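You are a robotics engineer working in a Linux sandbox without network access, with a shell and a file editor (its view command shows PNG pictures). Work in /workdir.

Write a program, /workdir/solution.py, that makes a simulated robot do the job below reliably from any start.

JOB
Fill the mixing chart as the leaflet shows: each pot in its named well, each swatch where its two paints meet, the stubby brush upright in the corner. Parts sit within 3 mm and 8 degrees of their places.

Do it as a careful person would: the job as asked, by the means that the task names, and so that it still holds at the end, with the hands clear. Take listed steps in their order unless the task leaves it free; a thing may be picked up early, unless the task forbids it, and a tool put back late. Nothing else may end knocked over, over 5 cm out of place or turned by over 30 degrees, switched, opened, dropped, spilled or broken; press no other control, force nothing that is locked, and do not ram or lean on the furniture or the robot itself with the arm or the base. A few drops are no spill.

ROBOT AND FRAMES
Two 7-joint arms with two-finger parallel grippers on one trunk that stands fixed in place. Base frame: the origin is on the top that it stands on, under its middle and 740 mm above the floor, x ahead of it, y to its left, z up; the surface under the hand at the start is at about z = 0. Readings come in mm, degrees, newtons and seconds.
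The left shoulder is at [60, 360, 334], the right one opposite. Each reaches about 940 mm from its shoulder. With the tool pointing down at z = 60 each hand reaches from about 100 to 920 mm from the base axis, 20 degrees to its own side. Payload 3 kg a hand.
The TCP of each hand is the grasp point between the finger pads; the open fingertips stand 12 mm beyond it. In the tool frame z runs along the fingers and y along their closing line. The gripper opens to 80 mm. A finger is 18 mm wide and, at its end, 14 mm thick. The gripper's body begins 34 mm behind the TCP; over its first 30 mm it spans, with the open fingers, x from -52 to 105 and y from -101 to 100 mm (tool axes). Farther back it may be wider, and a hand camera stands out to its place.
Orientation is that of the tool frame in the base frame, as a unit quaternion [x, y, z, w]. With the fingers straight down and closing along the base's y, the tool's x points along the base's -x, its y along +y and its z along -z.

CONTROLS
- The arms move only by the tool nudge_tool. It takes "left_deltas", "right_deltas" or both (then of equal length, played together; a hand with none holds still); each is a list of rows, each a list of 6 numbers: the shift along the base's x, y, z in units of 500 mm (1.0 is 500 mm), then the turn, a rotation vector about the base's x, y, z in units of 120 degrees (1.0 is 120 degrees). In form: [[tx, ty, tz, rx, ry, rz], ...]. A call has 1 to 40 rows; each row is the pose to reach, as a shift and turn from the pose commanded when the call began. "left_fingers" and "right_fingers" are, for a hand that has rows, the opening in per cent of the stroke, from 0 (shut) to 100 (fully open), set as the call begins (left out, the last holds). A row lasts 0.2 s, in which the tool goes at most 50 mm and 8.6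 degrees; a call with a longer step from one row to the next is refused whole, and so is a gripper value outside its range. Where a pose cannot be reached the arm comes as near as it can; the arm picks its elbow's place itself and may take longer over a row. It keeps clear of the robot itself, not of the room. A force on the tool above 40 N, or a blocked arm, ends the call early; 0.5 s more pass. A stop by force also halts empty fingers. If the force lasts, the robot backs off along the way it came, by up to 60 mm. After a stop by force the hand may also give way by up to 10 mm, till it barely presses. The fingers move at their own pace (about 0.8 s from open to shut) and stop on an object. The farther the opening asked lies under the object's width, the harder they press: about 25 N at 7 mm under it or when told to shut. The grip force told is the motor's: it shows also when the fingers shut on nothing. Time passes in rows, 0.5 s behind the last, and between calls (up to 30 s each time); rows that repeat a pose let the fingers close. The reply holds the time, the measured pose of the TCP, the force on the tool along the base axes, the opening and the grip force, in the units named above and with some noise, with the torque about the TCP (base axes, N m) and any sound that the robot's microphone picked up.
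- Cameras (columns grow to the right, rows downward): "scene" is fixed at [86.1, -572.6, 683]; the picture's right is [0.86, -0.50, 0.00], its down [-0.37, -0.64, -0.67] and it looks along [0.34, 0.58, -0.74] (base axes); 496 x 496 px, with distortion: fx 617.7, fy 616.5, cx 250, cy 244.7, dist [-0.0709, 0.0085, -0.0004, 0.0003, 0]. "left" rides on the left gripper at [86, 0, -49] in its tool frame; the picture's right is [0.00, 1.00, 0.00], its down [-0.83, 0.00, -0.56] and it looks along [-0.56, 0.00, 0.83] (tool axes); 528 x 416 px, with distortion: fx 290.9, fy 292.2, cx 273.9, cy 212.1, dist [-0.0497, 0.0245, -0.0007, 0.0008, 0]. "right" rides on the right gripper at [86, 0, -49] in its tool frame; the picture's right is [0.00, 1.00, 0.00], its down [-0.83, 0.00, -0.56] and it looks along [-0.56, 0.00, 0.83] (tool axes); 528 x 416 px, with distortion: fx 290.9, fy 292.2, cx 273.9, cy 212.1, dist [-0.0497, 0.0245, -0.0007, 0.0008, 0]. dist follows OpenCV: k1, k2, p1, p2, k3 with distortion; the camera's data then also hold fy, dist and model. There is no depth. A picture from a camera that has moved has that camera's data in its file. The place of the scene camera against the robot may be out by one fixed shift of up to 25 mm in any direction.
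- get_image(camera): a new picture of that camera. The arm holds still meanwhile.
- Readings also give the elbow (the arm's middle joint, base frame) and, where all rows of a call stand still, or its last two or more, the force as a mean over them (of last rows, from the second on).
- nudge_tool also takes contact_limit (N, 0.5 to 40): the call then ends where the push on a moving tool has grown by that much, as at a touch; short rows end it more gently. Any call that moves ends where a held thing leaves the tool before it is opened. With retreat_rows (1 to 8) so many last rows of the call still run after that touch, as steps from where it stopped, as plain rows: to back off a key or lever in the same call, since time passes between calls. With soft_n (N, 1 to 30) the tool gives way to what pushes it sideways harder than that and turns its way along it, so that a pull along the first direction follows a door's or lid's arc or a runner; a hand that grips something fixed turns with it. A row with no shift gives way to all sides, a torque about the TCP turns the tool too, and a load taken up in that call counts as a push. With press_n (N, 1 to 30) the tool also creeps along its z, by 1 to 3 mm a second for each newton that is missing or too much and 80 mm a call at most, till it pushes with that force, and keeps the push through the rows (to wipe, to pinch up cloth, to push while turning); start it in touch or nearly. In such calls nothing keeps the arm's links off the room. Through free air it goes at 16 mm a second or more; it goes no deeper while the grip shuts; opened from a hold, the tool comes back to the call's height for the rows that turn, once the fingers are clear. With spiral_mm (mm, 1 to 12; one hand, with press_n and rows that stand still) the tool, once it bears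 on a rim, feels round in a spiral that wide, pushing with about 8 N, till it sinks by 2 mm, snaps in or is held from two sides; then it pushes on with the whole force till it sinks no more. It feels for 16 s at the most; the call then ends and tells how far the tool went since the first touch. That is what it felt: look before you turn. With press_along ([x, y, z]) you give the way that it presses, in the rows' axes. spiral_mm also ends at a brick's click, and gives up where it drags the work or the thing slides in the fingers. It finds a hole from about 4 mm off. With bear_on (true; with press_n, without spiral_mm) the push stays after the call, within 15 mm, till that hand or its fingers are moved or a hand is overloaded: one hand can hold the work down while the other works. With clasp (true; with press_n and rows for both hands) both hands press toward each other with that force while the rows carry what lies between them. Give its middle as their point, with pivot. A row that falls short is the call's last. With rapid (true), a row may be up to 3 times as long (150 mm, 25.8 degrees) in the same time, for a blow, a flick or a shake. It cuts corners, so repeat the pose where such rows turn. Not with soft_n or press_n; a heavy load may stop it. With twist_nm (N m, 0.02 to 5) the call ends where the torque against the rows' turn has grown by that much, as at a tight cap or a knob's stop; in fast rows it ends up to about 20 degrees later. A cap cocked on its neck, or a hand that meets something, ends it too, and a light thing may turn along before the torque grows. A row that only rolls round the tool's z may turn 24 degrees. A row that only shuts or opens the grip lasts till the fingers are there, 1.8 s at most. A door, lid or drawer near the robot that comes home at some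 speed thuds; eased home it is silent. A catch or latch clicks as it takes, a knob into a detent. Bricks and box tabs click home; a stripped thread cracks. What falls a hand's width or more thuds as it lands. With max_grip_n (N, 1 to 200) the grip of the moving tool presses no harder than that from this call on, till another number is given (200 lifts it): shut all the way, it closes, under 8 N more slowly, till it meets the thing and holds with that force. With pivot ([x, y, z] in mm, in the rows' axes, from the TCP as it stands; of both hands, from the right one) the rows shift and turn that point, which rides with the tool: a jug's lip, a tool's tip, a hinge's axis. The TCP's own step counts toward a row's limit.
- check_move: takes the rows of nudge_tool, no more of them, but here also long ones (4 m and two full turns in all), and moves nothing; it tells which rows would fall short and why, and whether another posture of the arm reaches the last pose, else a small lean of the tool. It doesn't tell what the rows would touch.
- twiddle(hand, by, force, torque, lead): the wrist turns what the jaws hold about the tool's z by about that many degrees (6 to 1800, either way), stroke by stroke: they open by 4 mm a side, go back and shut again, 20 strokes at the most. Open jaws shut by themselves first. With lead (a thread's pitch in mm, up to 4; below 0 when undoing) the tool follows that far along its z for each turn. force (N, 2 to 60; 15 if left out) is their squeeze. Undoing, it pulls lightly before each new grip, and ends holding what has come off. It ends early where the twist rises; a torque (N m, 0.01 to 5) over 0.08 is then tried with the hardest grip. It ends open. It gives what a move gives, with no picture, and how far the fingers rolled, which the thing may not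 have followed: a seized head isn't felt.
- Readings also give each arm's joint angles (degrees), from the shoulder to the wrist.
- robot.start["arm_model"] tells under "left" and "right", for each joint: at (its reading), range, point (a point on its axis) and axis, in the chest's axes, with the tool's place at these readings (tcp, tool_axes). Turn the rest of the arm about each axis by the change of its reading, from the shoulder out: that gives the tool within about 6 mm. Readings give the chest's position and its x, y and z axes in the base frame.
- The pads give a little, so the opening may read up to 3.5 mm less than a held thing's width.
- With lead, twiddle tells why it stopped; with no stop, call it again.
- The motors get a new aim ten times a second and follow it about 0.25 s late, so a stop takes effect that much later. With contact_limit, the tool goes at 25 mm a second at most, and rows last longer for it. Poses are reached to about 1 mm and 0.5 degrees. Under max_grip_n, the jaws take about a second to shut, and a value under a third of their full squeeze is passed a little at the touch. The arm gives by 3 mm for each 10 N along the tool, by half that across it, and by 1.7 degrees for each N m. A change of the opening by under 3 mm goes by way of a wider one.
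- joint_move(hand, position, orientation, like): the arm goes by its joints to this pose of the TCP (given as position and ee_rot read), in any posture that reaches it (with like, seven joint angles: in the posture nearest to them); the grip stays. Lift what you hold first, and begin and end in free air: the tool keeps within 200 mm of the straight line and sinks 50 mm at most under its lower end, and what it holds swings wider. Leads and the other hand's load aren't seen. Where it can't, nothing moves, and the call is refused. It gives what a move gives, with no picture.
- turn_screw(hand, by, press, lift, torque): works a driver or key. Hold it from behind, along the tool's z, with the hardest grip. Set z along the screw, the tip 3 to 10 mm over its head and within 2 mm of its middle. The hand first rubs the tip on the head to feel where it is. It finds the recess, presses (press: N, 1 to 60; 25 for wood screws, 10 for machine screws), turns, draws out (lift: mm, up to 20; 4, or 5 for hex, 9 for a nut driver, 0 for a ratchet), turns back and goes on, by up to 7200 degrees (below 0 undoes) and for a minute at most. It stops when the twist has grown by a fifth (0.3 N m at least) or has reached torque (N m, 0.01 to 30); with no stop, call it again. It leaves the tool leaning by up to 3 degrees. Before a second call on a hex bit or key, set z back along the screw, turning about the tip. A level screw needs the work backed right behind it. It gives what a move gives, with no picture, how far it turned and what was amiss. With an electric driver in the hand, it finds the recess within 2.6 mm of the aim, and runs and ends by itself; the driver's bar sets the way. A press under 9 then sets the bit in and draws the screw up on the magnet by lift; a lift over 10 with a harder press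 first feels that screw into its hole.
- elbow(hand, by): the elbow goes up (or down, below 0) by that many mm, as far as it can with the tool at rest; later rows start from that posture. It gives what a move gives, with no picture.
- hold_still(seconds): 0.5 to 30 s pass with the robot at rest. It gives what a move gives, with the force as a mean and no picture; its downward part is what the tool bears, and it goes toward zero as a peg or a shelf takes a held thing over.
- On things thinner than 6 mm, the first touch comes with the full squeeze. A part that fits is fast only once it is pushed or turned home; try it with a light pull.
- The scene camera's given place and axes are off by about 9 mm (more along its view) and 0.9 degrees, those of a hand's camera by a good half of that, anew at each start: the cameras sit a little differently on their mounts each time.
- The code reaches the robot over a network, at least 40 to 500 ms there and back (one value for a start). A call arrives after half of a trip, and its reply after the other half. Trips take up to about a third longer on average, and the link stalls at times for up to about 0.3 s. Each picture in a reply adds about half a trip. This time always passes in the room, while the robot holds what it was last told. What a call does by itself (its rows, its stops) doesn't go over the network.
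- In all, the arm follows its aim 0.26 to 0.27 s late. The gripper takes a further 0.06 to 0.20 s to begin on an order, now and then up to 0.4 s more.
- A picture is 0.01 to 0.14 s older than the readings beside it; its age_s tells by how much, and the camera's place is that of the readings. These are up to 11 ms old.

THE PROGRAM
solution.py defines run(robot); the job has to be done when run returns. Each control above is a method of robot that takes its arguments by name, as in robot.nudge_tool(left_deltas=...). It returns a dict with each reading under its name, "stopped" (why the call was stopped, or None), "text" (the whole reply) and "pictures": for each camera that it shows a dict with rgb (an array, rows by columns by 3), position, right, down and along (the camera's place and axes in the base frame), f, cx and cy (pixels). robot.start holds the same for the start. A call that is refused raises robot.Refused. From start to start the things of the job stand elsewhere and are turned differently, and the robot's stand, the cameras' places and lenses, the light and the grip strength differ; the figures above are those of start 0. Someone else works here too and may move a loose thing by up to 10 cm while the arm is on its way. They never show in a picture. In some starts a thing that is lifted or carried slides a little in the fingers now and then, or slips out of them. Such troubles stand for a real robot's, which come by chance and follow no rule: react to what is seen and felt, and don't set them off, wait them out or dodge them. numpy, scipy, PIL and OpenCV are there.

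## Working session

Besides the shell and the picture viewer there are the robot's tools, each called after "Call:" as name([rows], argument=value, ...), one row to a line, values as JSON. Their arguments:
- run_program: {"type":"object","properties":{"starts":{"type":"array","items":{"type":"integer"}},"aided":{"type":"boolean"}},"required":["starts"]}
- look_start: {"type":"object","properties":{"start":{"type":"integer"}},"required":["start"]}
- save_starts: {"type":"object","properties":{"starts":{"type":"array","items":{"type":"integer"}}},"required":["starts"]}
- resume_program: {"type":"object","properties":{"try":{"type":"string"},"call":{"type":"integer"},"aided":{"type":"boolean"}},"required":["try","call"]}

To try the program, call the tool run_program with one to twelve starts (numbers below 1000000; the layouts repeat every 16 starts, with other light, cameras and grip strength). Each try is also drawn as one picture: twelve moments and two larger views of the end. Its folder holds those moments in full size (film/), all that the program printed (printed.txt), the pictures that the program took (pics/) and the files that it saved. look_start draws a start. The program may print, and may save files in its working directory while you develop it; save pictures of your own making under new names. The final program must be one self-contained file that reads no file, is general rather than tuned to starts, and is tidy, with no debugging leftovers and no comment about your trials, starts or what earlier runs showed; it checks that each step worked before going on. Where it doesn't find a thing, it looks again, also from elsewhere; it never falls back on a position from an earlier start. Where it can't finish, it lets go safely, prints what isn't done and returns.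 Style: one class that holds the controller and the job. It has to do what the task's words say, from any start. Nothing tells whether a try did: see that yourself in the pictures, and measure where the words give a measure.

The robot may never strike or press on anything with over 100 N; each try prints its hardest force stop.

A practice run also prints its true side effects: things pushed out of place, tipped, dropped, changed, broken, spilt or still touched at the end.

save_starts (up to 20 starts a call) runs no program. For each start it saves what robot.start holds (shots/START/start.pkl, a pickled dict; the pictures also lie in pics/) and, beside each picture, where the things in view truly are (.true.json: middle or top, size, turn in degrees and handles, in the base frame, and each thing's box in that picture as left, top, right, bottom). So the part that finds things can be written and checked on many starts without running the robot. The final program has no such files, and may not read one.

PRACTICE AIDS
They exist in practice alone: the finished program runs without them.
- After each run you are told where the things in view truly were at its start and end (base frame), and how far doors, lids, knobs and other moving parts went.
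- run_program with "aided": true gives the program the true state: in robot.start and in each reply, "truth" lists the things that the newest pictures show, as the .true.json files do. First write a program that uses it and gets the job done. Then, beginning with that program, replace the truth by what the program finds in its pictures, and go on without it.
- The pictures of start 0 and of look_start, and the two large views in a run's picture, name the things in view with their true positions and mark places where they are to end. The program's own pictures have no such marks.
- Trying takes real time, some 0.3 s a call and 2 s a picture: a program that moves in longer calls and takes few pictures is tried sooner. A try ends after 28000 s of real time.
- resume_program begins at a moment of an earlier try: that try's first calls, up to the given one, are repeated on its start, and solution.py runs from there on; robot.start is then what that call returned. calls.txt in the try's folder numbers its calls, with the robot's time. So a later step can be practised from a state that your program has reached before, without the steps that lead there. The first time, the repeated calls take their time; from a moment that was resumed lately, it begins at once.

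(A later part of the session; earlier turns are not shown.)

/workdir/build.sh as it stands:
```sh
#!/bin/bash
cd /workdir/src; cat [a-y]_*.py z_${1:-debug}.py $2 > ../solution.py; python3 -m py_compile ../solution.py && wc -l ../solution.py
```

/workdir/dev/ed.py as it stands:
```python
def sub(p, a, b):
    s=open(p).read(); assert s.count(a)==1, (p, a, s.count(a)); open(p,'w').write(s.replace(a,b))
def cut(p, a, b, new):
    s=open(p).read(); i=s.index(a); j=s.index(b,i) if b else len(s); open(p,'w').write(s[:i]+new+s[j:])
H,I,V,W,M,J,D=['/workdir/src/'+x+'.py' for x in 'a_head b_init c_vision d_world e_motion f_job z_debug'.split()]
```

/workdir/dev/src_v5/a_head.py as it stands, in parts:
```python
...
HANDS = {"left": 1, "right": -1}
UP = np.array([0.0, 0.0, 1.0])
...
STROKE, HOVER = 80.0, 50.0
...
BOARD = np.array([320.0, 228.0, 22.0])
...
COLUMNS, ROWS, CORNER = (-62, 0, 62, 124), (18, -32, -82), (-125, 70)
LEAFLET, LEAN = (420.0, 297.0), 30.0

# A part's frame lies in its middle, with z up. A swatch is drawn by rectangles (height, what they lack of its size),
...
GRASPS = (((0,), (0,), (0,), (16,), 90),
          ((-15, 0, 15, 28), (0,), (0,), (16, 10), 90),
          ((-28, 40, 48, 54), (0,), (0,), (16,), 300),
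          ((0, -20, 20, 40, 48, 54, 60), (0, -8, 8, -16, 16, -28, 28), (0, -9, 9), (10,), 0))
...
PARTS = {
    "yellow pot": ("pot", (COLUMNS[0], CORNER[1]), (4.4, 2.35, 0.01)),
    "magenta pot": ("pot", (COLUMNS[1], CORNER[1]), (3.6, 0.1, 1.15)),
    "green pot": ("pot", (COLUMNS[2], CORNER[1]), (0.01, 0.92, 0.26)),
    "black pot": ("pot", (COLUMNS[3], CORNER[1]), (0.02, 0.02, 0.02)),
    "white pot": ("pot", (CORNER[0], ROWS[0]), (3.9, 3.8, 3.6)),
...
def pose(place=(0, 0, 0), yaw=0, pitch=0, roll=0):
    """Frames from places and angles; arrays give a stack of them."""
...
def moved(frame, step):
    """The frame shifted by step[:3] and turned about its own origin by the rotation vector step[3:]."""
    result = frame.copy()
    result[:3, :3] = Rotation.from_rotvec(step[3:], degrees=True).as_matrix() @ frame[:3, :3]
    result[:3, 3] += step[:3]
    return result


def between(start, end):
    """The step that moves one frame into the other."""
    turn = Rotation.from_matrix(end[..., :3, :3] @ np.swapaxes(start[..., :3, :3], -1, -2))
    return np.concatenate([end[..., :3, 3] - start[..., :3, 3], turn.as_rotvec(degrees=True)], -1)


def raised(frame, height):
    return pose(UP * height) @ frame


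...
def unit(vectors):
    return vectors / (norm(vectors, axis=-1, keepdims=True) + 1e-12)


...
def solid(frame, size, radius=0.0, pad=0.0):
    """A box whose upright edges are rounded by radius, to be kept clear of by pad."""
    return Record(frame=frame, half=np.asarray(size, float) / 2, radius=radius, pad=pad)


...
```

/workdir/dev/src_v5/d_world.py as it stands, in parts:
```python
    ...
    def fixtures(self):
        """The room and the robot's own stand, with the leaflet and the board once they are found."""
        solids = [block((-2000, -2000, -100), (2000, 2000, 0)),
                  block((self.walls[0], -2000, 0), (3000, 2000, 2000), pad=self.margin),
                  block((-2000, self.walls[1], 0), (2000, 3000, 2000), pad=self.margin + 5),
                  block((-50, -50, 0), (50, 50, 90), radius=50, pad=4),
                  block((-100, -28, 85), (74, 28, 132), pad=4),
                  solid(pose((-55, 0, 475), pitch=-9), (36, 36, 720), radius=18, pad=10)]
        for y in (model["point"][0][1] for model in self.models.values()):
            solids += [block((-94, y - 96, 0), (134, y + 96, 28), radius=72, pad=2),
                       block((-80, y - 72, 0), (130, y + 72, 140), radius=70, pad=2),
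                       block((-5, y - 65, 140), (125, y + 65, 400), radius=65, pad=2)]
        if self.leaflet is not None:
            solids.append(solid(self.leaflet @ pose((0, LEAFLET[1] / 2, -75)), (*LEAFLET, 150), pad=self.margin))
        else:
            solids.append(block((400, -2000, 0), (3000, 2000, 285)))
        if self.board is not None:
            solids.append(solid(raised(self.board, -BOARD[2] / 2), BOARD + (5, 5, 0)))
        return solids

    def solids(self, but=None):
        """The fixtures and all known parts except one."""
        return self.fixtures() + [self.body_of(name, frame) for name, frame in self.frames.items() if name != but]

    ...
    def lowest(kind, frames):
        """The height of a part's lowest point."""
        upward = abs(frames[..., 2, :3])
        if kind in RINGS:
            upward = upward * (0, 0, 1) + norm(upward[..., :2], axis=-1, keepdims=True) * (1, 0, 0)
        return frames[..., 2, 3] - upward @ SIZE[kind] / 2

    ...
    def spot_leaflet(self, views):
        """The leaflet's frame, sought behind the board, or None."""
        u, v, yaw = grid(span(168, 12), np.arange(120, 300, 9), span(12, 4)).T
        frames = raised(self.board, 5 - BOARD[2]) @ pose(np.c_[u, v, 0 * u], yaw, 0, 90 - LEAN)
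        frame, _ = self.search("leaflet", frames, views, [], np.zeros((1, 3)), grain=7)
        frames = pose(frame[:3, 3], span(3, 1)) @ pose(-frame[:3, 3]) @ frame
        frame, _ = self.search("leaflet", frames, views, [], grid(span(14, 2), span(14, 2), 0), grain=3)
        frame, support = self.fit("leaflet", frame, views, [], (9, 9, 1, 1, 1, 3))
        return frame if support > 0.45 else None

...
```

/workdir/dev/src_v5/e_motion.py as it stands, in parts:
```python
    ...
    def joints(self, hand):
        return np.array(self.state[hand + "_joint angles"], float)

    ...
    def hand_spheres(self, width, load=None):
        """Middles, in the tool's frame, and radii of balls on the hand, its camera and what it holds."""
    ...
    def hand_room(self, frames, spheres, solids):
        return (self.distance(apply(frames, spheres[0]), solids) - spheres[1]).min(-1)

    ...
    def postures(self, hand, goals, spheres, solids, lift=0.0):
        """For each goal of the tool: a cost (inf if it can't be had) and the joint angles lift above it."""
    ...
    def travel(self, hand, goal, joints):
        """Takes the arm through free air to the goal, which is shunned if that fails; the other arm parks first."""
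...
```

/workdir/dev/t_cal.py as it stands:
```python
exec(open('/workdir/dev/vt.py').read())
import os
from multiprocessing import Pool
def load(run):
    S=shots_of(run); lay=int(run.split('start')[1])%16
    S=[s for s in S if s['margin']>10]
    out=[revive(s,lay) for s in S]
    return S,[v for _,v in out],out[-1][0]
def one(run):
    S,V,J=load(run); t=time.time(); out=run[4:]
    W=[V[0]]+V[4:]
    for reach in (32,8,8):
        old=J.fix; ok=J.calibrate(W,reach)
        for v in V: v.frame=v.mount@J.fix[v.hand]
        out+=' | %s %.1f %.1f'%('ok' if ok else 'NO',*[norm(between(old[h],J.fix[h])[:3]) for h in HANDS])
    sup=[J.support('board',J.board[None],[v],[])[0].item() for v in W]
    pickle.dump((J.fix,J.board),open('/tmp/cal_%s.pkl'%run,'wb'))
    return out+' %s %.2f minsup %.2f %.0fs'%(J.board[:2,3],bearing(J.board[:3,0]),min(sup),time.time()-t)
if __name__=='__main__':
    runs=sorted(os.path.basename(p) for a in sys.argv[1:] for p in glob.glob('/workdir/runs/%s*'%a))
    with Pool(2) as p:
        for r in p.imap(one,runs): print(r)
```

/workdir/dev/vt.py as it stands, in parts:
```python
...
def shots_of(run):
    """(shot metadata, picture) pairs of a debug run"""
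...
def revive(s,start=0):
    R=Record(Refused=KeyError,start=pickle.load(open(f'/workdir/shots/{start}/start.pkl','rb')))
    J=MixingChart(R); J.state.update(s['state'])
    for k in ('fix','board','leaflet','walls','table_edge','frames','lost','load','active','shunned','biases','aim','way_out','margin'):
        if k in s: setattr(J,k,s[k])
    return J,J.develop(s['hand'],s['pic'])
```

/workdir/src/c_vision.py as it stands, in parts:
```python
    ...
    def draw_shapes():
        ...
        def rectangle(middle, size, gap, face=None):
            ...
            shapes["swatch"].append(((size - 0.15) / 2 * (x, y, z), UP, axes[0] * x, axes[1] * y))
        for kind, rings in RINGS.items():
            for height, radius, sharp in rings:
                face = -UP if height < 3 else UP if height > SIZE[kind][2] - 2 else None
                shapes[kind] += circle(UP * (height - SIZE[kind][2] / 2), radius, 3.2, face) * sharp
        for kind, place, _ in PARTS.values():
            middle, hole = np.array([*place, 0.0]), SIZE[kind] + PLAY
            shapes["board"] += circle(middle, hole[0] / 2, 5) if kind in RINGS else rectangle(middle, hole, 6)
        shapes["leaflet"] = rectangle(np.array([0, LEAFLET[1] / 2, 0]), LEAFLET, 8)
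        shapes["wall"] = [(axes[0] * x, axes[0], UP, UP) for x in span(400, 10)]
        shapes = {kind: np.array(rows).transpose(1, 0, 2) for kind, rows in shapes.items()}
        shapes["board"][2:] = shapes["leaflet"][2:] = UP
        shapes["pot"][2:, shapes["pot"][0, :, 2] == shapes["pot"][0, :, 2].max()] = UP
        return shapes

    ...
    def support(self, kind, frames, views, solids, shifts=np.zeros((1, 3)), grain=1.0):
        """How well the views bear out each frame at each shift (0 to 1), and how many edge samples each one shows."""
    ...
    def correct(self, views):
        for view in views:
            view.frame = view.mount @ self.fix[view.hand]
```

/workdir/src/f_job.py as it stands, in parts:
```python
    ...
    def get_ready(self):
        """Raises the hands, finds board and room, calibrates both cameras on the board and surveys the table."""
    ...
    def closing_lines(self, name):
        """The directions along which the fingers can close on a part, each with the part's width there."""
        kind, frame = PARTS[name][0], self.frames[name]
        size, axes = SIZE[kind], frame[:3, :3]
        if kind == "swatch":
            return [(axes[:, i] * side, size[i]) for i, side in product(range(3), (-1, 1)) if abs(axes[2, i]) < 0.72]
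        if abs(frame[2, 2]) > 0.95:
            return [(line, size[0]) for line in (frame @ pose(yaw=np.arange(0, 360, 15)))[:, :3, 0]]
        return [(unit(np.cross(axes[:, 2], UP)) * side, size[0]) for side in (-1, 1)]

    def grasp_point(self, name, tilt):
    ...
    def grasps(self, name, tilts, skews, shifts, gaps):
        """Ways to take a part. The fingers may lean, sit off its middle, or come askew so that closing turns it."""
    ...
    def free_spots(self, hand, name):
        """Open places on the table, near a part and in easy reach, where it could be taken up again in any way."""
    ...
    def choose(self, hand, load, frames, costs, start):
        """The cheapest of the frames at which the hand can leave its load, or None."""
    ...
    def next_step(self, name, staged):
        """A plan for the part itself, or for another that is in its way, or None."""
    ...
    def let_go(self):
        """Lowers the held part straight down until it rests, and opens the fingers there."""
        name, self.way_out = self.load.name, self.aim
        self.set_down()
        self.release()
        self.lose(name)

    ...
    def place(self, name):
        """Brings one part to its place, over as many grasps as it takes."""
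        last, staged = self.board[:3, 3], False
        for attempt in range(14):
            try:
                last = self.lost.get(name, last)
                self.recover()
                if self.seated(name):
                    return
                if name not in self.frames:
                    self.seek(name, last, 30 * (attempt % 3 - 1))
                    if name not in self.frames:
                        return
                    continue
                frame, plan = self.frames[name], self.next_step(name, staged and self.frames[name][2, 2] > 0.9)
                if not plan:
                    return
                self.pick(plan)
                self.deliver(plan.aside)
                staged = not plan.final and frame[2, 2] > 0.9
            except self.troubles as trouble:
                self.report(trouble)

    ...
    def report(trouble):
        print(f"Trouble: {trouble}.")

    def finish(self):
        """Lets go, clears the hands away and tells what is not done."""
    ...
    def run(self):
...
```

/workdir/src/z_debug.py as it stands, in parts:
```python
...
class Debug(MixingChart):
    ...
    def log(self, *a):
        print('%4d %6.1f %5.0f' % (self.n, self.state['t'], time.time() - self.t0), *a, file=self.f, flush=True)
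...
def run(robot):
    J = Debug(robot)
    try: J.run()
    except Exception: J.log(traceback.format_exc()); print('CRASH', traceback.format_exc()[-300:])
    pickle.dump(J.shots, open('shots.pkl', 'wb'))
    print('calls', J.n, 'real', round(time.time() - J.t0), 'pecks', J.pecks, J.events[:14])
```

View /workdir/pics/m.png

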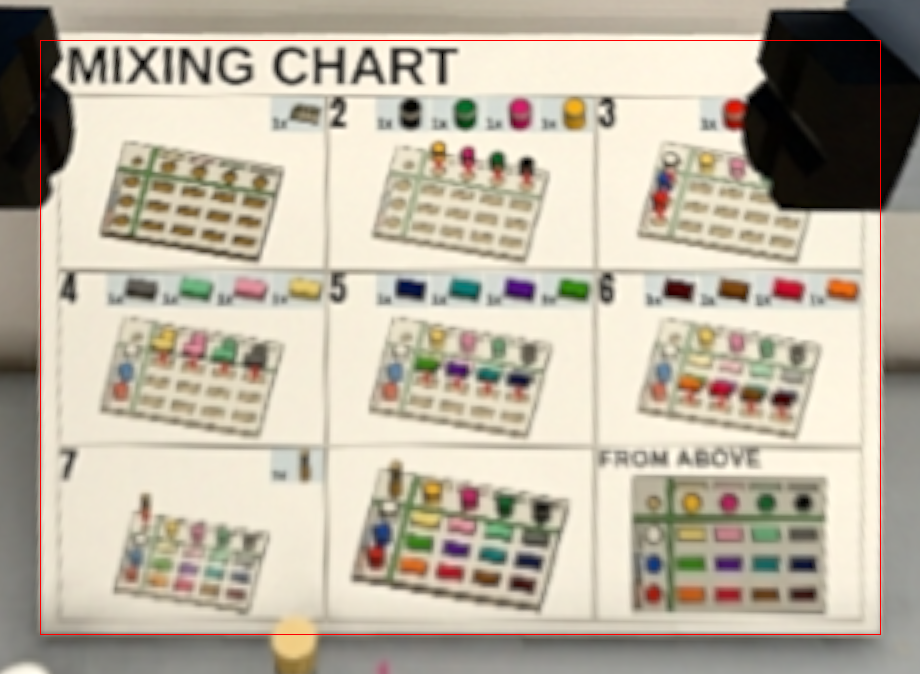

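```bash
cd /workdir; cat > /tmp/e.py <<'E'
exec(open('/workdir/dev/ed.py').read())
sub(H,"LEAFLET, LEAN = (420.0, 297.0), 30.0\n","""
# The leaflet's frame lies in the middle of its lower edge. Its panels form a cross of two rectangles (middle, size).
LEAFLET, LEAN, LEDGE = (420.0, 300.0), 30.0, 6.0
PANELS = (((0, 137.5, 0), (134, 262)), ((0, 137.5, 0), (402, 88)))
""")
sub(V,'''        shapes["leaflet"] = rectangle(np.array([0, LEAFLET[1] / 2, 0]), LEAFLET, 8)
''','''        shapes["leaflet"] = rectangle(axes[1] * LEAFLET[1] / 2, LEAFLET, 8)
        for middle, size in PANELS:
            shapes["leaflet"] += rectangle(np.array(middle), size, 8)
''')
sub(W,"raised(self.board, 5 - BOARD[2])","raised(self.board, LEDGE - BOARD[2])")
E
python3 /tmp/e.py
cat > dev/t_leaf.py <<'E'
exec(open('/workdir/dev/t_cal.py').read().split('def one')[0])
def one(run):
    S,V,J=load(run); out='%2d %s'%(int(run.split('start')[1])%16,run[9:])
    F=J.spot_leaflet(V[1:2]); out+=' raw %s'%(None if F is None else F[:2,3].round())
    J.fix,J.board=pickle.load(open('/tmp/cal_%s.pkl'%run,'rb')); J.correct(V)
    for W in (V[1:2],V):
        t=time.time(); F=J.spot_leaflet(W)
        out+=' | %s %.2f %.0fs'%(between(pose(roll=60,yaw=-90),F)[[0,1,2,5]].round(1),J.support('leaflet',F[None],W,[])[0].item(),time.time()-t) if F is not None else ' | None'
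    return out
runs=sorted(os.path.basename(p) for a in sys.argv[1:] for p in glob.glob('/workdir/runs/%s*'%a))
with Pool(2) as p: print('\n'.join(sorted(p.map(one,runs))))
E
OMP_NUM_THREADS=1 python3 dev/t_leaf.py 016 017
```

```text
 0 32 raw [540. 201.] | [534.6 202.9   6.7  -0.8] 0.78 3s | [532.9 204.    7.2  -1.1] 0.79 28s
 1 97 raw [516. 215.] | [515.5 220.9   6.1  -6.6] 0.79 2s | [514.7 220.1   6.4  -6.6] 0.79 25s
 2 98 raw [540. 120.] | [543.6 118.1   6.8   1.7] 0.70 2s | [543.  117.4   6.4   1.8] 0.75 25s
 3 99 raw [491.  74.] | [490.6  70.5   7.1  -0.5] 0.69 2s | [489.8  70.4   7.1  -0.1] 0.74 24s
 4 100 raw [538. 188.] | [528.5 185.6   6.   -3.5] 0.80 2s | [527.2 184.5   5.5  -3.9] 0.80 28s
 5 101 raw [551.  72.] | [555.2  75.6   7.5  -0.6] 0.78 2s | [555.1  73.5   5.5   0.1] 0.80 27s
 6 102 raw [556.  91.] | [543.4  98.3   7.6  -2.8] 0.74 2s | [543.8  98.    5.5  -2.6] 0.78 23s
 7 39 raw [548. 173.] | [542.1 170.    6.1   0.7] 0.80 2s | [540.9 170.9   5.4  -0. ] 0.83 26s
 8 40 raw [544.  17.] | [545.1  21.2   7.    0.6] 0.76 2s | [544.5  21.    7.    0.9] 0.74 28s
 9 41 raw [555. 163.] | [552.3 169.4   5.9   0.5] 0.77 2s | [550.5 169.7   6.4  -0.2] 0.77 29s
10 106 raw [544. 161.] | [542.1 168.    5.4   0.9] 0.73 3s | [540.6 170.    5.9   0. ] 0.77 27s
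11 107 raw [543. 184.] | [544.2 181.1   5.2  -0. ] 0.74 2s | [542.4 181.4   6.2  -0.6] 0.76 27s
12 108 raw [524. -18.] | [529.8 -16.1   6.6  -1.1] 0.75 2s | [529.2 -16.4   5.6  -0.5] 0.79 23s
12 28 raw [516. -11.] | [529.6 -17.8   7.    0.1] 0.74 2s | [529.1 -15.1   6.4  -0.5] 0.79 26s
12 44 raw [536. -20.] | [531.4 -14.2   6.4  -1.1] 0.77 2s | [530.3 -14.4   5.7  -0.6] 0.82 26s
13 109 raw [534. -17.] | [533.9 -17.4   7.   -0.5] 0.79 2s | [533.1 -17.7   7.1  -0.2] 0.80 25s
13 29 raw [524. -25.] | [533.1 -19.7   6.7   0.4] 0.80 2s | [532.7 -17.    6.5  -0.3] 0.83 28s
13 45 raw [540. -20.] | [533.7 -17.4   7.5  -0.6] 0.75 2s | [533.  -17.8   7.3  -0.3] 0.76 28s
14 110 raw [565. 179.] | [551.4 172.7   6.1  -0.2] 0.77 2s | [551.4 170.    5.6   0.5] 0.78 25s
14 30 raw [537. 180.] | [551.5 172.4   7.5   0.2] 0.78 2s | [551.7 170.6   6.2   0.7] 0.79 26s
14 46 raw [546. 164.] | [551.1 172.    5.7  -0. ] 0.74 2s | [551.5 170.7   5.7   0.6] 0.83 28s
15 111 raw [537. 104.] | [541.9 109.8   7.2   0.4] 0.75 2s | [541.4 108.8   6.4   0.6] 0.79 25s
15 31 raw [554. 102.] | [543.2 109.9   7.4   0.3] 0.78 2s | [542.6 109.8   6.3   0.5] 0.82 27s
15 47 raw [530. 100.] | [541.5 108.6   7.1   0.2] 0.72 2s | [541.  108.4   7.    0.5] 0.76 26s
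```

```bash
cd /workdir; cat > /tmp/e.py <<'E'
exec(open('/workdir/dev/ed.py').read())
sub(J,'''        return [(unit(np.cross(axes[:, 2], UP)) * side, size[0]) for side in (-1, 1)]
''','''        lines = [(unit(np.cross(axes[:, 2], UP)), size[0])]
        if kind == "pot" and abs(frame[2, 2]) < 0.5:
            lines.append((axes[:, 2], size[2]))
        return [(line * side, width) for (line, width), side in product(lines, (-1, 1))]
''')
sub(W,'''            solids.append(solid(self.leaflet @ pose((0, LEAFLET[1] / 2, -75)), (*LEAFLET, 150), pad=self.margin))''',
'''            solids.append(solid(self.leaflet @ pose((0, LEAFLET[1] / 2, -75)), (*LEAFLET, 150), pad=self.margin - 4))''')
E
python3 /tmp/e.py; cat dev/t_plan.py; awk '$1>=470 && $1<=497' runs/017_start106/log.txt | grep -v -E "track |BOARD" | cut -c1-185
```

```text
exec(open('/workdir/dev/vt.py').read())
cv2.setNumThreads(1)
def desc(T):
    tilt=np.degrees(np.arctan2(T[2,0],-T[2,2])); return 'y%.0f t%.0f'%(np.degrees(np.arctan2(-T[0,1],T[1,1])),tilt)
for s in map(int,sys.argv[1:]):
    st=pickle.load(open(f'/workdir/shots/{s}/start.pkl','rb')); J=MixingChart(Record(Refused=KeyError,start=st))
    J.board,J.fix,(J.leaflet,J.walls,J.table_edge),J.frames=pickle.load(open(f'/workdir/dev/world{s}.pkl','rb'))
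    J.walls=[J.walls[0]+11,J.walls[1]-5]; J.margin=7
    def put(h,q):
        F=J.forward(h,q[None])[0][0]; J.state[h+'_joint angles']=q; J.state[h+'_position']=F[:3,3]; J.state[h+'_ee_rot']=Rotation.from_matrix(F[:3,:3]).as_quat(); J.state[h+'_width']=30
    for h in HANDS: put(h,J.home(h)[1])
    t0=time.time(); vias=0; picks=0
    for n in PARTS:
        staged=False
        for k in range(5):
            if J.seated(n): break
            t=time.time(); p=J.next_step(n,staged)
            if not p: print(s,n,J.frames[n][:3,3],'NO PLAN'); break
            h=p.hand; m=p.load.name; picks+=1
            if J.active not in (None,h): put(J.active,J.home(J.active)[1])
            J.active=h
            try:
                r1=J.route(h,raised(p.tool,HOVER),p.joints,set()); put(h,p.joints); J.load=p.load
                g=J.destination(h,p.load,p.joints,p.aside)
                r2=J.route(h,raised(g.frame@inv(p.load.grip),HOVER),g.joints,set())
            except RuntimeError as e: print(s,n,e); r1=r2=[]
            put(h,g.joints); J.load=None; vias+=len(r1)+len(r2)-2
            if p.cost>14.5 or not g.final: print(s,m.ljust(17),J.frames[m][:3,3].round(),h,desc(p.tool),'z%.0f'%p.tool[2,3],'w',p.opening,'cost %.0f'%p.cost,'slot' if g.final else g.frame[:3,3].round(),len(r1),len(r2),'%.1fs'%(time.time()-t))
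            J.frames[m]=g.frame; staged=not g.final
    print(s,'total %.0f s'%(time.time()-t0),'vias',vias,'picks',picks,flush=True)
 470 1017.2  1843   sl [319.  107.8  84.4] err [-0.7   0.4   0.14  0.08  0.08 -0.  ]  F [-0.2, 0.0, -0.1] dq 7.0 w 29.5 
 472 1018.5  1846   look right 87
 472 1018.5  1847 TRACK teal swatch seated ok [ 0.08 -0.45  0.   -0.   -0.    0.48] sup 0.79
 472 1018.5  1857 PLAN navy swatch [  41. -150.   10.] [-0. -0.  1.] ('left', '[  41.  -150.1   23.4] y-49 t15', 38, 'final', False)
 473 1030.3  1865   jm right [ 461.4 -133.7  323.5] y45 t0 err 0.4 dq 1.0 [ 28. -14.   1. 136.  -0.  59. -16.] w 29.5 arm [51.] 
 474 1032.6  1867   jm right [ 339.8 -370.4  470.7] y-0 t-0 err 0.8 dq 0.0 [ -2. -51.  -0. 141.  -0.  89.  -2.] w 29.5 arm [31.] 
 475 1035.4  1869   jm left [393.1  95.7 308.5] y-26 t8 err 0.8 dq 1.0 [ 34. -16.   3. 138.   5.  65.   8.] w 38.6 arm [50.] 
 476 1037.5  1871   jm left [160.9 -89.8  72.7] y-49 t15 err 0.8 dq 1.0 [ 71.  20.   4. 135.   8.  40.  20.] w 38.6 arm [46.] 
 477 1037.5  1872 REFUSED joint_move left ('[  40.9 -150.2   73.4] y-49 t15', array([[ 85.,  25.,   5., 126.,  11.,  41.,  31.]]), 'arm', array([3.]), 'hand', array([43.])) it found no 
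 477 1037.5  1873 TROUBLE no clear way for the arm 
 477 1037.5  1881 PLAN navy swatch [  41. -150.   10.] [-0. -0.  1.] ('left', '[  41.  -150.1   23.4] y131 t-15', 38, 'final', False)
 478 1052.8  1891   jm left [160.2 -89.9  73.5] y131 t-15 err 0.4 dq 2.0 [  70.   19.    5.  135.    8.   39. -160.] w 38.6 arm [46.] 
 479 1052.8  1892 REFUSED joint_move left ('[  41.1 -150.    73.4] y131 t-15', array([[  85.,   25.,    5.,  126.,   11.,   41., -149.]]), 'arm', array([3.]), 'hand', array([40.])) it f
 479 1052.8  1893 TROUBLE no clear way for the arm 
 479 1052.8  1914 PLAN navy swatch [  41. -150.   10.] [-0. -0.  1.] ('left', '[  41.  -150.1   23.9] y-65 t20', 48, 'final', False)
 480 1076.3  1929   jm left [196.3 -72.5  73.6] y-147 t3 err 0.5 dq 4.0 [ 75.  19.  -2. 135.   3.  41. -78.] w 38.6 arm [46.] 
 481 1076.3  1929 REFUSED joint_move left ('[  41.  -150.1   73.9] y-65 t20', array([[ 87.,  27.,   3., 121.,   9.,  51.,  18.]]), 'arm', array([19.]), 'hand', array([37.])) it found no
 482 1079.3  1932   jm left [ 118.5 -111.3   73.4] y-105 t14 err 0.4 dq 2.0 [ 83.  22.  -2. 129.   6.  46. -29.] w 38.6 arm [37.] 
 483 1079.3  1932 REFUSED joint_move left ('[  41.  -150.1   73.9] y-65 t20', array([[ 87.,  27.,   3., 121.,   9.,  51.,  18.]]), 'arm', array([19.]), 'hand', array([37.])) it found no
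 484 1079.3  1933 REFUSED joint_move left ('[  79.8 -130.7   73.6] y-85 t18', array([[ 85.,  25.,   1., 125.,   7.,  49.,  -6.]]), 'arm', array([28.]), 'hand', array([24.])) it found no
 485 1082.8  1935   jm left [  79.5 -130.8  333.9] y-85 t18 err 0.4 dq 1.0 [ 84.   1.   1. 114.   6.  82.  -2.] w 38.6 arm [34.] 
 486 1082.8  1936 REFUSED joint_move left ('[  41.  -150.1   73.9] y-65 t20', array([[ 87.,  27.,   3., 121.,   9.,  51.,  18.]]), 'arm', array([19.]), 'hand', array([37.])) it found no
 486 1082.8  1936 TROUBLE the left arm refuses the way 
 486 1082.8  1961 PLAN navy swatch [  41. -150.   10.] [-0. -0.  1.] ('left', '[  41.  -150.1   23.9] y115 t-20', 48, 'final', False)
 487 1109.4  1978   jm left [160.5 -89.6 118.7] y115 t-20 err 0.5 dq 3.0 [  72.   16.    5.  130.    3.   54. -171.] w 38.6 arm [49.] 
 488 1109.4  1979 REFUSED joint_move left ('[  41.  -150.1   73.9] y115 t-20', array([[  87.,   27.,    3.,  121.,    9.,   51., -162.]]), 'arm', array([11.]), 'hand', array([14.])) it 
 489 1112.0  1981   jm left [160.3 -90.3 334.1] y115 t-20 err 0.5 dq 5.0 [  69.   -3.    7.  119.    4.   84. -171.] w 38.6 arm [56.] 
 490 1112.0  1982 REFUSED joint_move left ('[  41.  -150.1   73.9] y115 t-20', array([[  87.,   27.,    3.,  121.,    9.,   51., -162.]]), 'arm', array([11.]), 'hand', array([14.])) it 
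 490 1112.0  1982 TROUBLE no clear way for the arm 
 490 1112.0  2008 PLAN navy swatch [  41. -150.   10.] [-0. -0.  1.] ('left', '[  41.  -150.1   23.9] y115 t20', 48, 'final', False)
 491 1137.6  2024   jm left [ 287.4 -133.   204.5] y130 t16 err 0.5 dq 1.0 [  58.    9.   13.  130.  -47.   45. -128.] w 38.6 arm [54.] 
 492 1139.9  2026   jm left [160.2 -90.3  74. ] y115 t20 err 0.5 dq 1.0 [ 49.  20.  18. 141. -98.   6. -84.] w 38.6 arm [30.] 
 493 1141.5  2027   jm left [  40.7 -150.1   74.1] y115 t20 err 0.4 dq 1.0 [ 65.  24.  20. 136. -80.  14. -85.] w 38.6 arm [7.] 
 494 1143.2  2028   fingers 48.0 48.5 0.0 F [-0.2, 0.3, -0.3]
 496 1144.6  2031   look left 88
 496 1144.6  2031 TRACK navy swatch loose ok [-0.7  -0.18 -0.   -0.   -0.   -0.29] sup 0.81
 497 1146.5  2033   sl [  40.3 -150.3   73.9] err [-0.1   0.88  0.25 -0.09  0.03 -0.13]  F [-0.8, 0.9, -0.1] dq 0.0 w 48.5 
```

```bash
cd /workdir; sed -i 's/for attempt in range(14):/for attempt in range(18):/' src/f_job.py; cat > /tmp/a.py <<'E'
exec(open('/workdir/dev/vt.py').read())
cv2.setNumThreads(1)
def desc(T): return 'y%.0f t%.0f'%(np.degrees(np.arctan2(-T[0,1],T[1,1])),np.degrees(np.arctan2(T[2,0],-T[2,2])))
S=shots_of('017_start101'); s=[s for s in S if s['n']>226][0]
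J,_=revive(s,5); J.leaflet=pose((555.2,74.5,6),-90,0,60); J.load=None
base=dict(J.frames)
def test(label,name,T):
    J.frames=dict(base); J.frames[name]=T; t=time.time(); p=J.next_step(name,False)
    print(label,T[:3,3].round(),None if not p else (p.load.name,p.hand,desc(p.tool),p.opening,round(p.cost),p.final),'%.0fs'%(time.time()-t),flush=True)
lie=lambda x,y,yaw,z=15: pose((x,y,z),yaw,90)
if sys.argv[1]=='0':
    test('real','white pot',base['white pot'])
    test('leaflet foot','white pot',lie(540,0,90))
    test('board back','white pot',lie(481,20,90))
    test('board front','white pot',lie(222,120,90))
    test('board right','white pot',lie(330,-57,0))
    test('back wall','white pot',lie(726,450,90))
    test('left wall','white pot',lie(400,706,0))
    test('left base','white pot',lie(205,360,90))
else:
    test('leaflet side','white pot',lie(620,301,0))
    test('leaflet rside','white pot',lie(620,-152,0))
    test('upright leaflet','white pot',pose((538,0,17.5)))
    test('upright wall','white pot',pose((700,450,17.5)))
    test('brush leaflet','brush',lie(543,0,90,10))
    test('brush board','brush',lie(226,120,90,10))
    test('swatch leaflet','mint swatch',pose((542,0,10),90))
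    test('stand','white pot',lie(66,0,90))
E
(OMP_NUM_THREADS=1 python3 /tmp/a.py 0 > /tmp/o0 & OMP_NUM_THREADS=1 python3 /tmp/a.py 1 > /tmp/o1; wait); cat /tmp/o0 /tmp/o1
```

```text
real [540. 291.  15.] ('white pot', 'left', 'y-43 t-15', np.float64(51.0), 8, False) 13s
leaflet foot [540.   0.  15.] ('white pot', 'right', 'y180 t28', np.float64(51.0), 14, False) 13s
board back [481.  20.  15.] ('white pot', 'right', 'y-0 t0', np.float64(51.0), 0, False) 15s
board front [222. 120.  15.] ('white pot', 'right', 'y-0 t0', np.float64(51.0), 0, False) 16s
board right [330. -57.  15.] ('white pot', 'right', 'y90 t0', np.float64(51.0), 0, False) 15s
back wall [726. 450.  15.] None 2s
left wall [400. 706.  15.] None 2s
left base [205. 360.  15.] ('white pot', 'left', 'y-0 t48', np.float64(51.0), 24, False) 16s
leaflet side [620. 301.  15.] ('red pot', 'left', 'y-30 t0', np.float64(46.0), 0, False) 5s
leaflet rside [ 620. -152.   15.] None 3s
upright leaflet [538.   0.  18.] ('white pot', 'right', 'y-0 t0', np.float64(46.0), 0, True) 1s
upright wall [700. 450.  18.] ('white pot', 'left', 'y-0 t-28', np.float64(46.0), 14, True) 3s
brush leaflet [543.   0.  10.] None 1s
brush board [226. 120.  10.] ('crimson swatch', 'right', 'y110 t0', np.float64(60.0), 0, False) 5s
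swatch leaflet [542.   0.  10.] ('mint swatch', 'left', 'y180 t28', np.float64(60.0), 14, True) 2s
stand [66.  0. 15.] ('orange swatch', 'right', 'y125 t0', np.float64(60.0), 0, False) 4s
```

```bash
cd /workdir; cat > /tmp/b.py <<'E'
exec(open('/tmp/a.py').read().split("if sys.argv[1]")[0])
print(J.walls,J.margin)
for label,T in (('back',lie(726,450,90)),('left',lie(400,706,0)),('lside',lie(620,-152,0)),('stand',lie(66,0,90))):
    J.frames={'white pot':T}
    G=J.grasps('white pot',*GRASPS[3][:4]); G=[g for g in G if g.load.width==35 and g.opening<50]
    tools=np.array([g.tool for g in G]); sp=J.hand_spheres(45)
    room=np.min([J.hand_room(raised(tools,h),sp,J.fixtures()[1:]) for h in (0,25,50)],0)
    o=np.argsort(-room)[:4]
    print(label,[(desc(tools[i]),round(room[i],1)) for i in o])
    for h in HANDS:
        c,_=J.postures(h,tools[o],sp,[J.fixtures()[0]],HOVER); print('  ',h,c)
E
python3 /tmp/b.py; for r in runs/01[67]*; do grep ROOM $r/log.txt | tail -1 | sed 's/.*ROOM//' | tr -d '[]' | awk -v b="$(grep CAL $r/log.txt | tail -1 | sed 's/.*CAL [0-9]*//' | tr -d '[]' | cut -c1-16)" '{split(b,B," "); printf "%.0f/%.0f/%.0f ", $1-B[1], $2-B[2], $3-B[2]}'; done
```

```text
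[np.float64(743.4870925283839), np.float64(723.5460729169158)] 7.0
back [('y180 t60', np.float64(0.8)), ('y180 t60', np.float64(-3.7)), ('y180 t54', np.float64(-7.2)), ('y180 t60', np.float64(-8.2))]
   left [inf inf inf inf]
   right [inf inf inf inf]
left [('y-90 t60', np.float64(-4.1)), ('y-90 t60', np.float64(-8.6)), ('y-90 t54', np.float64(-12.2)), ('y-90 t60', np.float64(-13.1))]
   left [  inf   inf 19.29   inf]
   right [inf inf inf inf]
lside [('y-90 t60', np.float64(3.8)), ('y-90 t60', np.float64(-0.7)), ('y-90 t54', np.float64(-2.7)), ('y-90 t60', np.float64(-5.2))]
   left [inf inf inf inf]
   right [  inf   inf 16.28   inf]
stand [('y-0 t60', np.float64(-17.3)), ('y-0 t60', np.float64(-21.6)), ('y180 t-20', np.float64(-24.0)), ('y180 t-20', np.float64(-24.0))]
   left [inf inf inf inf]
   right [inf inf inf inf]
391/607/-592 389/604/-592 391/610/-592 391/607/-592 392/595/-592 392/604/-592 389/613/-592 392/610/-592 385/604/-592 391/604/-592 393/604/-592 390/607/-592 391/604/-595 391/604/-592 391/607/-592 391/607/-592 390/598/-595 392/607/-595 391/604/-592 392/598/-592 391/607/-592 392/607/-592 390/613/-595 392/607/-595 
```

```bash
cd /workdir; cat > /tmp/sc.py <<'E'
class Scene(Debug):
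    axial = False
    def closing_lines(self, name):
        L = super().closing_lines(name)
        if self.axial and PARTS[name][0] == 'pot' and abs(self.frames[name][2, 2]) < .5: return [l for l in L if l[1] == 35]
        return L
    def pick(self, plan):
        super().pick(plan); self.axial = False
    def run(self):
        self.get_ready()
        for name in ('yellow pot', 'black pot', 'white pot'):
            try:
                plan = self.plan(name); self.pick(plan); h = plan.hand
                line = (pose() @ inv(self.load.grip))[:3, 1]; F = []
                for a in (70, -70):
                    T = moved(pose(), np.r_[0, 0, 0, line * a]); T = raised(T, -self.lowest('pot', T))
                    F += [pose(s, np.arange(0, 360, 30)) @ raised(T, 6) for s in self.free_spots(h, name)[:2]]
                g = self.choose(h, self.load, np.concatenate(F), 1, self.joints(h))
                self.travel(h, raised(g.frame @ inv(self.load.grip), HOVER), g.joints)
                self.let_go()
            except self.troubles as t: self.report(t)
            self.axial = True
            self.place(name)
        self.finish()
def run(robot):
    J = Scene(robot)
    try: J.run()
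    except Exception: J.log(traceback.format_exc()); print('CRASH', traceback.format_exc()[-400:])
    pickle.dump(J.shots, open('shots.pkl', 'wb'))
    print('calls', J.n, J.events[:14])
E
./build.sh debug /tmp/sc.py; awk 'length>120' src/[a-y]_*.py
```

```text
1480 ../solution.py
```

Call:
run_program(starts=[111,108])

```text
start 111: the program ran to its end; ended at 188 s after 88 calls; force stops 0; side effects: mix pot yellow is still touched; picture: runs/018_start111/film.png
truly, at the start (base frame, mm): yellow sample pot middle [115.0, 176.0, 17.0], turned -84.0 degrees; magenta sample pot middle [459.0, 504.0, 17.0], turned 77.0 degrees; green sample pot middle [283.0, 471.0, 17.0], turned -175.0 degrees; black sample pot middle [565.0, 411.0, 17.0], turned -98.0 degrees; white sample pot middle [478.0, 390.0, 17.0], turned -141.0 degrees; blue sample pot middle [348.0, 521.0, 17.0], turned 146.0 degrees; red sample pot middle [187.0, 194.0, 17.0], turned -119.0 degrees; cream swatch middle [190.0, -70.0, 10.0], turned -6.0 degrees; pale pink swatch middle [502.0, 111.0, 10.0], turned 96.0 degrees; mint swatch middle [441.0, -380.0, 10.0], turned -105.0 degrees; grey swatch middle [363.0, -116.0, 10.0], turned -141.0 degrees; leaf green swatch middle [334.0, -235.0, 10.0], turned -148.0 degrees; violet swatch middle [268.0, -97.0, 10.0], turned -3.0 degrees; teal swatch middle [512.0, -303.0, 10.0], turned -101.0 degrees; navy swatch middle [420.0, -314.0, 10.0], turned 65.0 degrees; orange swatch middle [579.0, -201.0, 10.0], turned 103.0 degrees
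truly, at the end (base frame, mm): yellow sample pot middle [115.0, 175.0, 66.0], turned -84.0 degrees; magenta sample pot middle [459.0, 504.0, 17.0], turned 77.0 degrees; green sample pot middle [283.0, 471.0, 17.0], turned -175.0 degrees; black sample pot middle [565.0, 411.0, 17.0], turned -98.0 degrees; white sample pot middle [478.0, 390.0, 17.0], turned -141.0 degrees; blue sample pot middle [348.0, 521.0, 17.0], turned 146.0 degrees; red sample pot middle [187.0, 194.0, 17.0], turned -119.0 degrees; pale pink swatch middle [502.0, 111.0, 10.0], turned 96.0 degrees; mint swatch middle [441.0, -380.0, 10.0], turned -105.0 degrees; grey swatch middle [363.0, -116.0, 10.0], turned -141.0 degrees; teal swatch middle [512.0, -303.0, 10.0], turned -101.0 degrees; navy swatch middle [420.0, -314.0, 10.0], turned 65.0 degrees; orange swatch middle [579.0, -201.0, 10.0], turned 103.0 degrees; brown swatch middle [180.0, 133.0, 10.0], turned 106.0 degrees; maroon swatch middle [451.0, -127.0, 10.0], turned -55.0 degrees; stubby brush middle [197.0, 514.0, 40.0], turned 118.0 degrees
CRASH Traceback (most recent call last):
  File "solution.py", line 1477, in run
    try: J.run()
         ~~~~~^^
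  File "solution.py", line 1469, in run
    self.travel(h, raised(g.frame @ inv(self.load.grip), HOVER), g.joints)
                          ^^^^^^^
AttributeError: 'NoneType' object has no attribute 'frame'

calls 88 []

start 108: the program ran to its end; ended at 261 s after 126 calls; force stops 0; side effects: mix pot black is still touched; picture: runs/018_start108/film.png
truly, at the start (base frame, mm): yellow sample pot middle [93.0, 185.0, 17.0], turned 49.0 degrees; magenta sample pot middle [658.0, 288.0, 17.0], turned 54.0 degrees; green sample pot middle [504.0, 419.0, 17.0], turned -124.0 degrees; black sample pot middle [463.0, 311.0, 17.0], turned 159.0 degrees; white sample pot middle [388.0, 278.0, 17.0], turned 68.0 degrees; blue sample pot middle [308.0, 270.0, 17.0], turned -29.0 degrees; red sample pot middle [175.0, 149.0, 17.0], turned -64.0 degrees; cream swatch middle [103.0, -16.0, 10.0], turned 50.0 degrees; pale pink swatch middle [267.0, -176.0, 10.0], turned -164.0 degrees; mint swatch middle [141.0, -73.0, 10.0], turned -176.0 degrees; grey swatch middle [348.0, -238.0, 10.0], turned 155.0 degrees; leaf green swatch middle [338.0, -171.0, 10.0], turned 16.0 degrees; violet swatch middle [189.0, 37.0, 10.0], turned 144.0 degrees; teal swatch middle [432.0, -138.0, 10.0], turned -139.0 degrees; navy swatch middle [405.0, -337.0, 10.0], turned 82.0 degrees; orange swatch middle [220.0, -258.0, 10.0], turned -23.0 degrees
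truly, at the end (base frame, mm): yellow sample pot middle [421.0, 132.0, 31.0], turned 65.0 degrees; magenta sample pot middle [658.0, 288.0, 17.0], turned 54.0 degrees; green sample pot middle [504.0, 419.0, 17.0], turned -124.0 degrees; black sample pot middle [463.0, 309.0, 67.0], turned 159.0 degrees; white sample pot middle [388.0, 278.0, 17.0], turned 68.0 degrees; blue sample pot middle [308.0, 270.0, 17.0], turned -29.0 degrees; red sample pot middle [175.0, 149.0, 17.0], turned -64.0 degrees; cream swatch middle [103.0, -16.0, 10.0], turned 50.0 degrees; pale pink swatch middle [267.0, -176.0, 10.0], turned -164.0 degrees; mint swatch middle [141.0, -73.0, 10.0], turned -176.0 degrees; grey swatch middle [348.0, -238.0, 10.0], turned 155.0 degrees; leaf green swatch middle [338.0, -171.0, 10.0], turned 16.0 degrees; violet swatch middle [189.0, 37.0, 10.0], turned 144.0 degrees; teal swatch middle [432.0, -138.0, 10.0], turned -139.0 degrees; navy swatch middle [405.0, -337.0, 10.0], turned 82.0 degrees; orange swatch middle [220.0, -258.0, 10.0], turned -23.0 degrees
CRASH Traceback (most recent call last):
  File "solution.py", line 1477, in run
    try: J.run()
         ~~~~~^^
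  File "solution.py", line 1469, in run
    self.travel(h, raised(g.frame @ inv(self.load.grip), HOVER), g.joints)
                          ^^^^^^^
AttributeError: 'NoneType' object has no attribute 'frame'

calls 126 ['88:right arm refuses way', '97:right arm refuses way']
```

```bash
cd /workdir; sed -i 's/for a in (70, -70):/for a in (55, -55):/; s/raised(T, 6) for/raised(T, 12) for/' /tmp/sc.py; ./build.sh debug /tmp/sc.py
```

```text
1480 ../solution.py
```

Call:
run_program(starts=[111,110])

```text
start 111: the program ran to its end; ended at 1556 s after 625 calls; force stops 0; side effects: none; picture: runs/019_start111/film.png
truly, at the start (base frame, mm): yellow sample pot middle [115.0, 176.0, 17.0], turned -84.0 degrees; magenta sample pot middle [459.0, 504.0, 17.0], turned 77.0 degrees; green sample pot middle [283.0, 471.0, 17.0], turned -175.0 degrees; black sample pot middle [565.0, 411.0, 17.0], turned -98.0 degrees; white sample pot middle [478.0, 390.0, 17.0], turned -141.0 degrees; blue sample pot middle [348.0, 521.0, 17.0], turned 146.0 degrees; red sample pot middle [187.0, 194.0, 17.0], turned -119.0 degrees; cream swatch middle [190.0, -70.0, 10.0], turned -6.0 degrees; pale pink swatch middle [502.0, 111.0, 10.0], turned 96.0 degrees; mint swatch middle [441.0, -380.0, 10.0], turned -105.0 degrees; grey swatch middle [363.0, -116.0, 10.0], turned -141.0 degrees; leaf green swatch middle [334.0, -235.0, 10.0], turned -148.0 degrees; violet swatch middle [268.0, -97.0, 10.0], turned -3.0 degrees; teal swatch middle [512.0, -303.0, 10.0], turned -101.0 degrees; navy swatch middle [420.0, -314.0, 10.0], turned 65.0 degrees; orange swatch middle [579.0, -201.0, 10.0], turned 103.0 degrees
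truly, at the end (base frame, mm): yellow sample pot middle [421.0, 182.0, 31.0], turned 1.0 degrees; magenta sample pot middle [459.0, 504.0, 17.0], turned 77.0 degrees; green sample pot middle [283.0, 471.0, 17.0], turned -175.0 degrees; black sample pot middle [421.0, -4.0, 31.0], turned -92.0 degrees; white sample pot middle [600.0, 464.0, 15.0], turned -154.0 degrees; blue sample pot middle [348.0, 521.0, 17.0], turned 146.0 degrees; red sample pot middle [187.0, 194.0, 17.0], turned -119.0 degrees; cream swatch middle [190.0, -70.0, 10.0], turned -6.0 degrees; pale pink swatch middle [502.0, 111.0, 10.0], turned 96.0 degrees; mint swatch middle [441.0, -380.0, 10.0], turned -105.0 degrees; grey swatch middle [363.0, -116.0, 10.0], turned -141.0 degrees; leaf green swatch middle [334.0, -235.0, 10.0], turned -148.0 degrees; violet swatch middle [268.0, -97.0, 10.0], turned -3.0 degrees; teal swatch middle [512.0, -303.0, 10.0], turned -101.0 degrees; navy swatch middle [420.0, -314.0, 10.0], turned 65.0 degrees; orange swatch middle [579.0, -201.0, 10.0], turned 103.0 degrees
Not in place: magenta pot, green pot, white pot, blue pot, red pot, cream swatch, pale pink swatch, mint swatch, grey swatch, leaf green swatch, violet swatch, teal swatch, navy swatch, orange swatch, crimson swatch, brown swatch, maroon swatch, brush.
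calls 625 ['seek yellow pot', '154:slid', 'seek yellow pot', 'seek black pot', 'seek white pot']

start 110: the program ran to its end; ended at 1561 s after 631 calls; force stops 0; side effects: none; picture: runs/019_start110/film.png
truly, at the start (base frame, mm): yellow sample pot middle [274.0, 487.0, 17.0], turned -109.0 degrees; magenta sample pot middle [429.0, 400.0, 17.0], turned 47.0 degrees; green sample pot middle [211.0, 401.0, 17.0], turned -31.0 degrees; black sample pot middle [388.0, 511.0, 17.0], turned 54.0 degrees; white sample pot middle [458.0, 508.0, 17.0], turned -62.0 degrees; blue sample pot middle [313.0, 433.0, 17.0], turned 3.0 degrees; red sample pot middle [258.0, 543.0, 17.0], turned 67.0 degrees; cream swatch middle [257.0, -109.0, 10.0], turned 33.0 degrees; pale pink swatch middle [414.0, -110.0, 10.0], turned 159.0 degrees; mint swatch middle [322.0, -135.0, 10.0], turned -14.0 degrees; grey swatch middle [304.0, -57.0, 10.0], turned -6.0 degrees; leaf green swatch middle [428.0, -185.0, 10.0], turned 39.0 degrees; violet swatch middle [391.0, -260.0, 10.0], turned 137.0 degrees; teal swatch middle [482.0, -30.0, 10.0], turned 78.0 degrees; navy swatch middle [606.0, -130.0, 10.0], turned 95.0 degrees; orange swatch middle [159.0, -19.0, 10.0], turned 78.0 degrees
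truly, at the end (base frame, mm): magenta sample pot middle [429.0, 400.0, 17.0], turned 47.0 degrees; green sample pot middle [211.0, 401.0, 17.0], turned -31.0 degrees; black sample pot middle [421.0, 46.0, 31.0], turned -133.0 degrees; white sample pot middle [368.0, 296.0, 31.0], turned -125.0 degrees; blue sample pot middle [313.0, 433.0, 17.0], turned 3.0 degrees; red sample pot middle [258.0, 543.0, 17.0], turned 67.0 degrees; cream swatch middle [257.0, -109.0, 10.0], turned 33.0 degrees; pale pink swatch middle [414.0, -110.0, 10.0], turned 159.0 degrees; mint swatch middle [322.0, -135.0, 10.0], turned -14.0 degrees; grey swatch middle [304.0, -57.0, 10.0], turned -6.0 degrees; leaf green swatch middle [428.0, -185.0, 10.0], turned 39.0 degrees; violet swatch middle [391.0, -260.0, 10.0], turned 137.0 degrees; teal swatch middle [482.0, -30.0, 10.0], turned 78.0 degrees; navy swatch middle [606.0, -130.0, 10.0], turned 95.0 degrees; orange swatch middle [159.0, -19.0, 10.0], turned 78.0 degrees; crimson swatch middle [354.0, -326.0, 10.0], turned 135.0 degrees
Not in place: yellow pot, magenta pot, green pot, blue pot, red pot, cream swatch, pale pink swatch, mint swatch, grey swatch, leaf green swatch, violet swatch, teal swatch, navy swatch, orange swatch, crimson swatch, brown swatch, maroon swatch, brush.
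calls 631 ['seek yellow pot', 'seek black pot', 'seek black pot', 'seek white pot', 'seek white pot', '613:slid']
```

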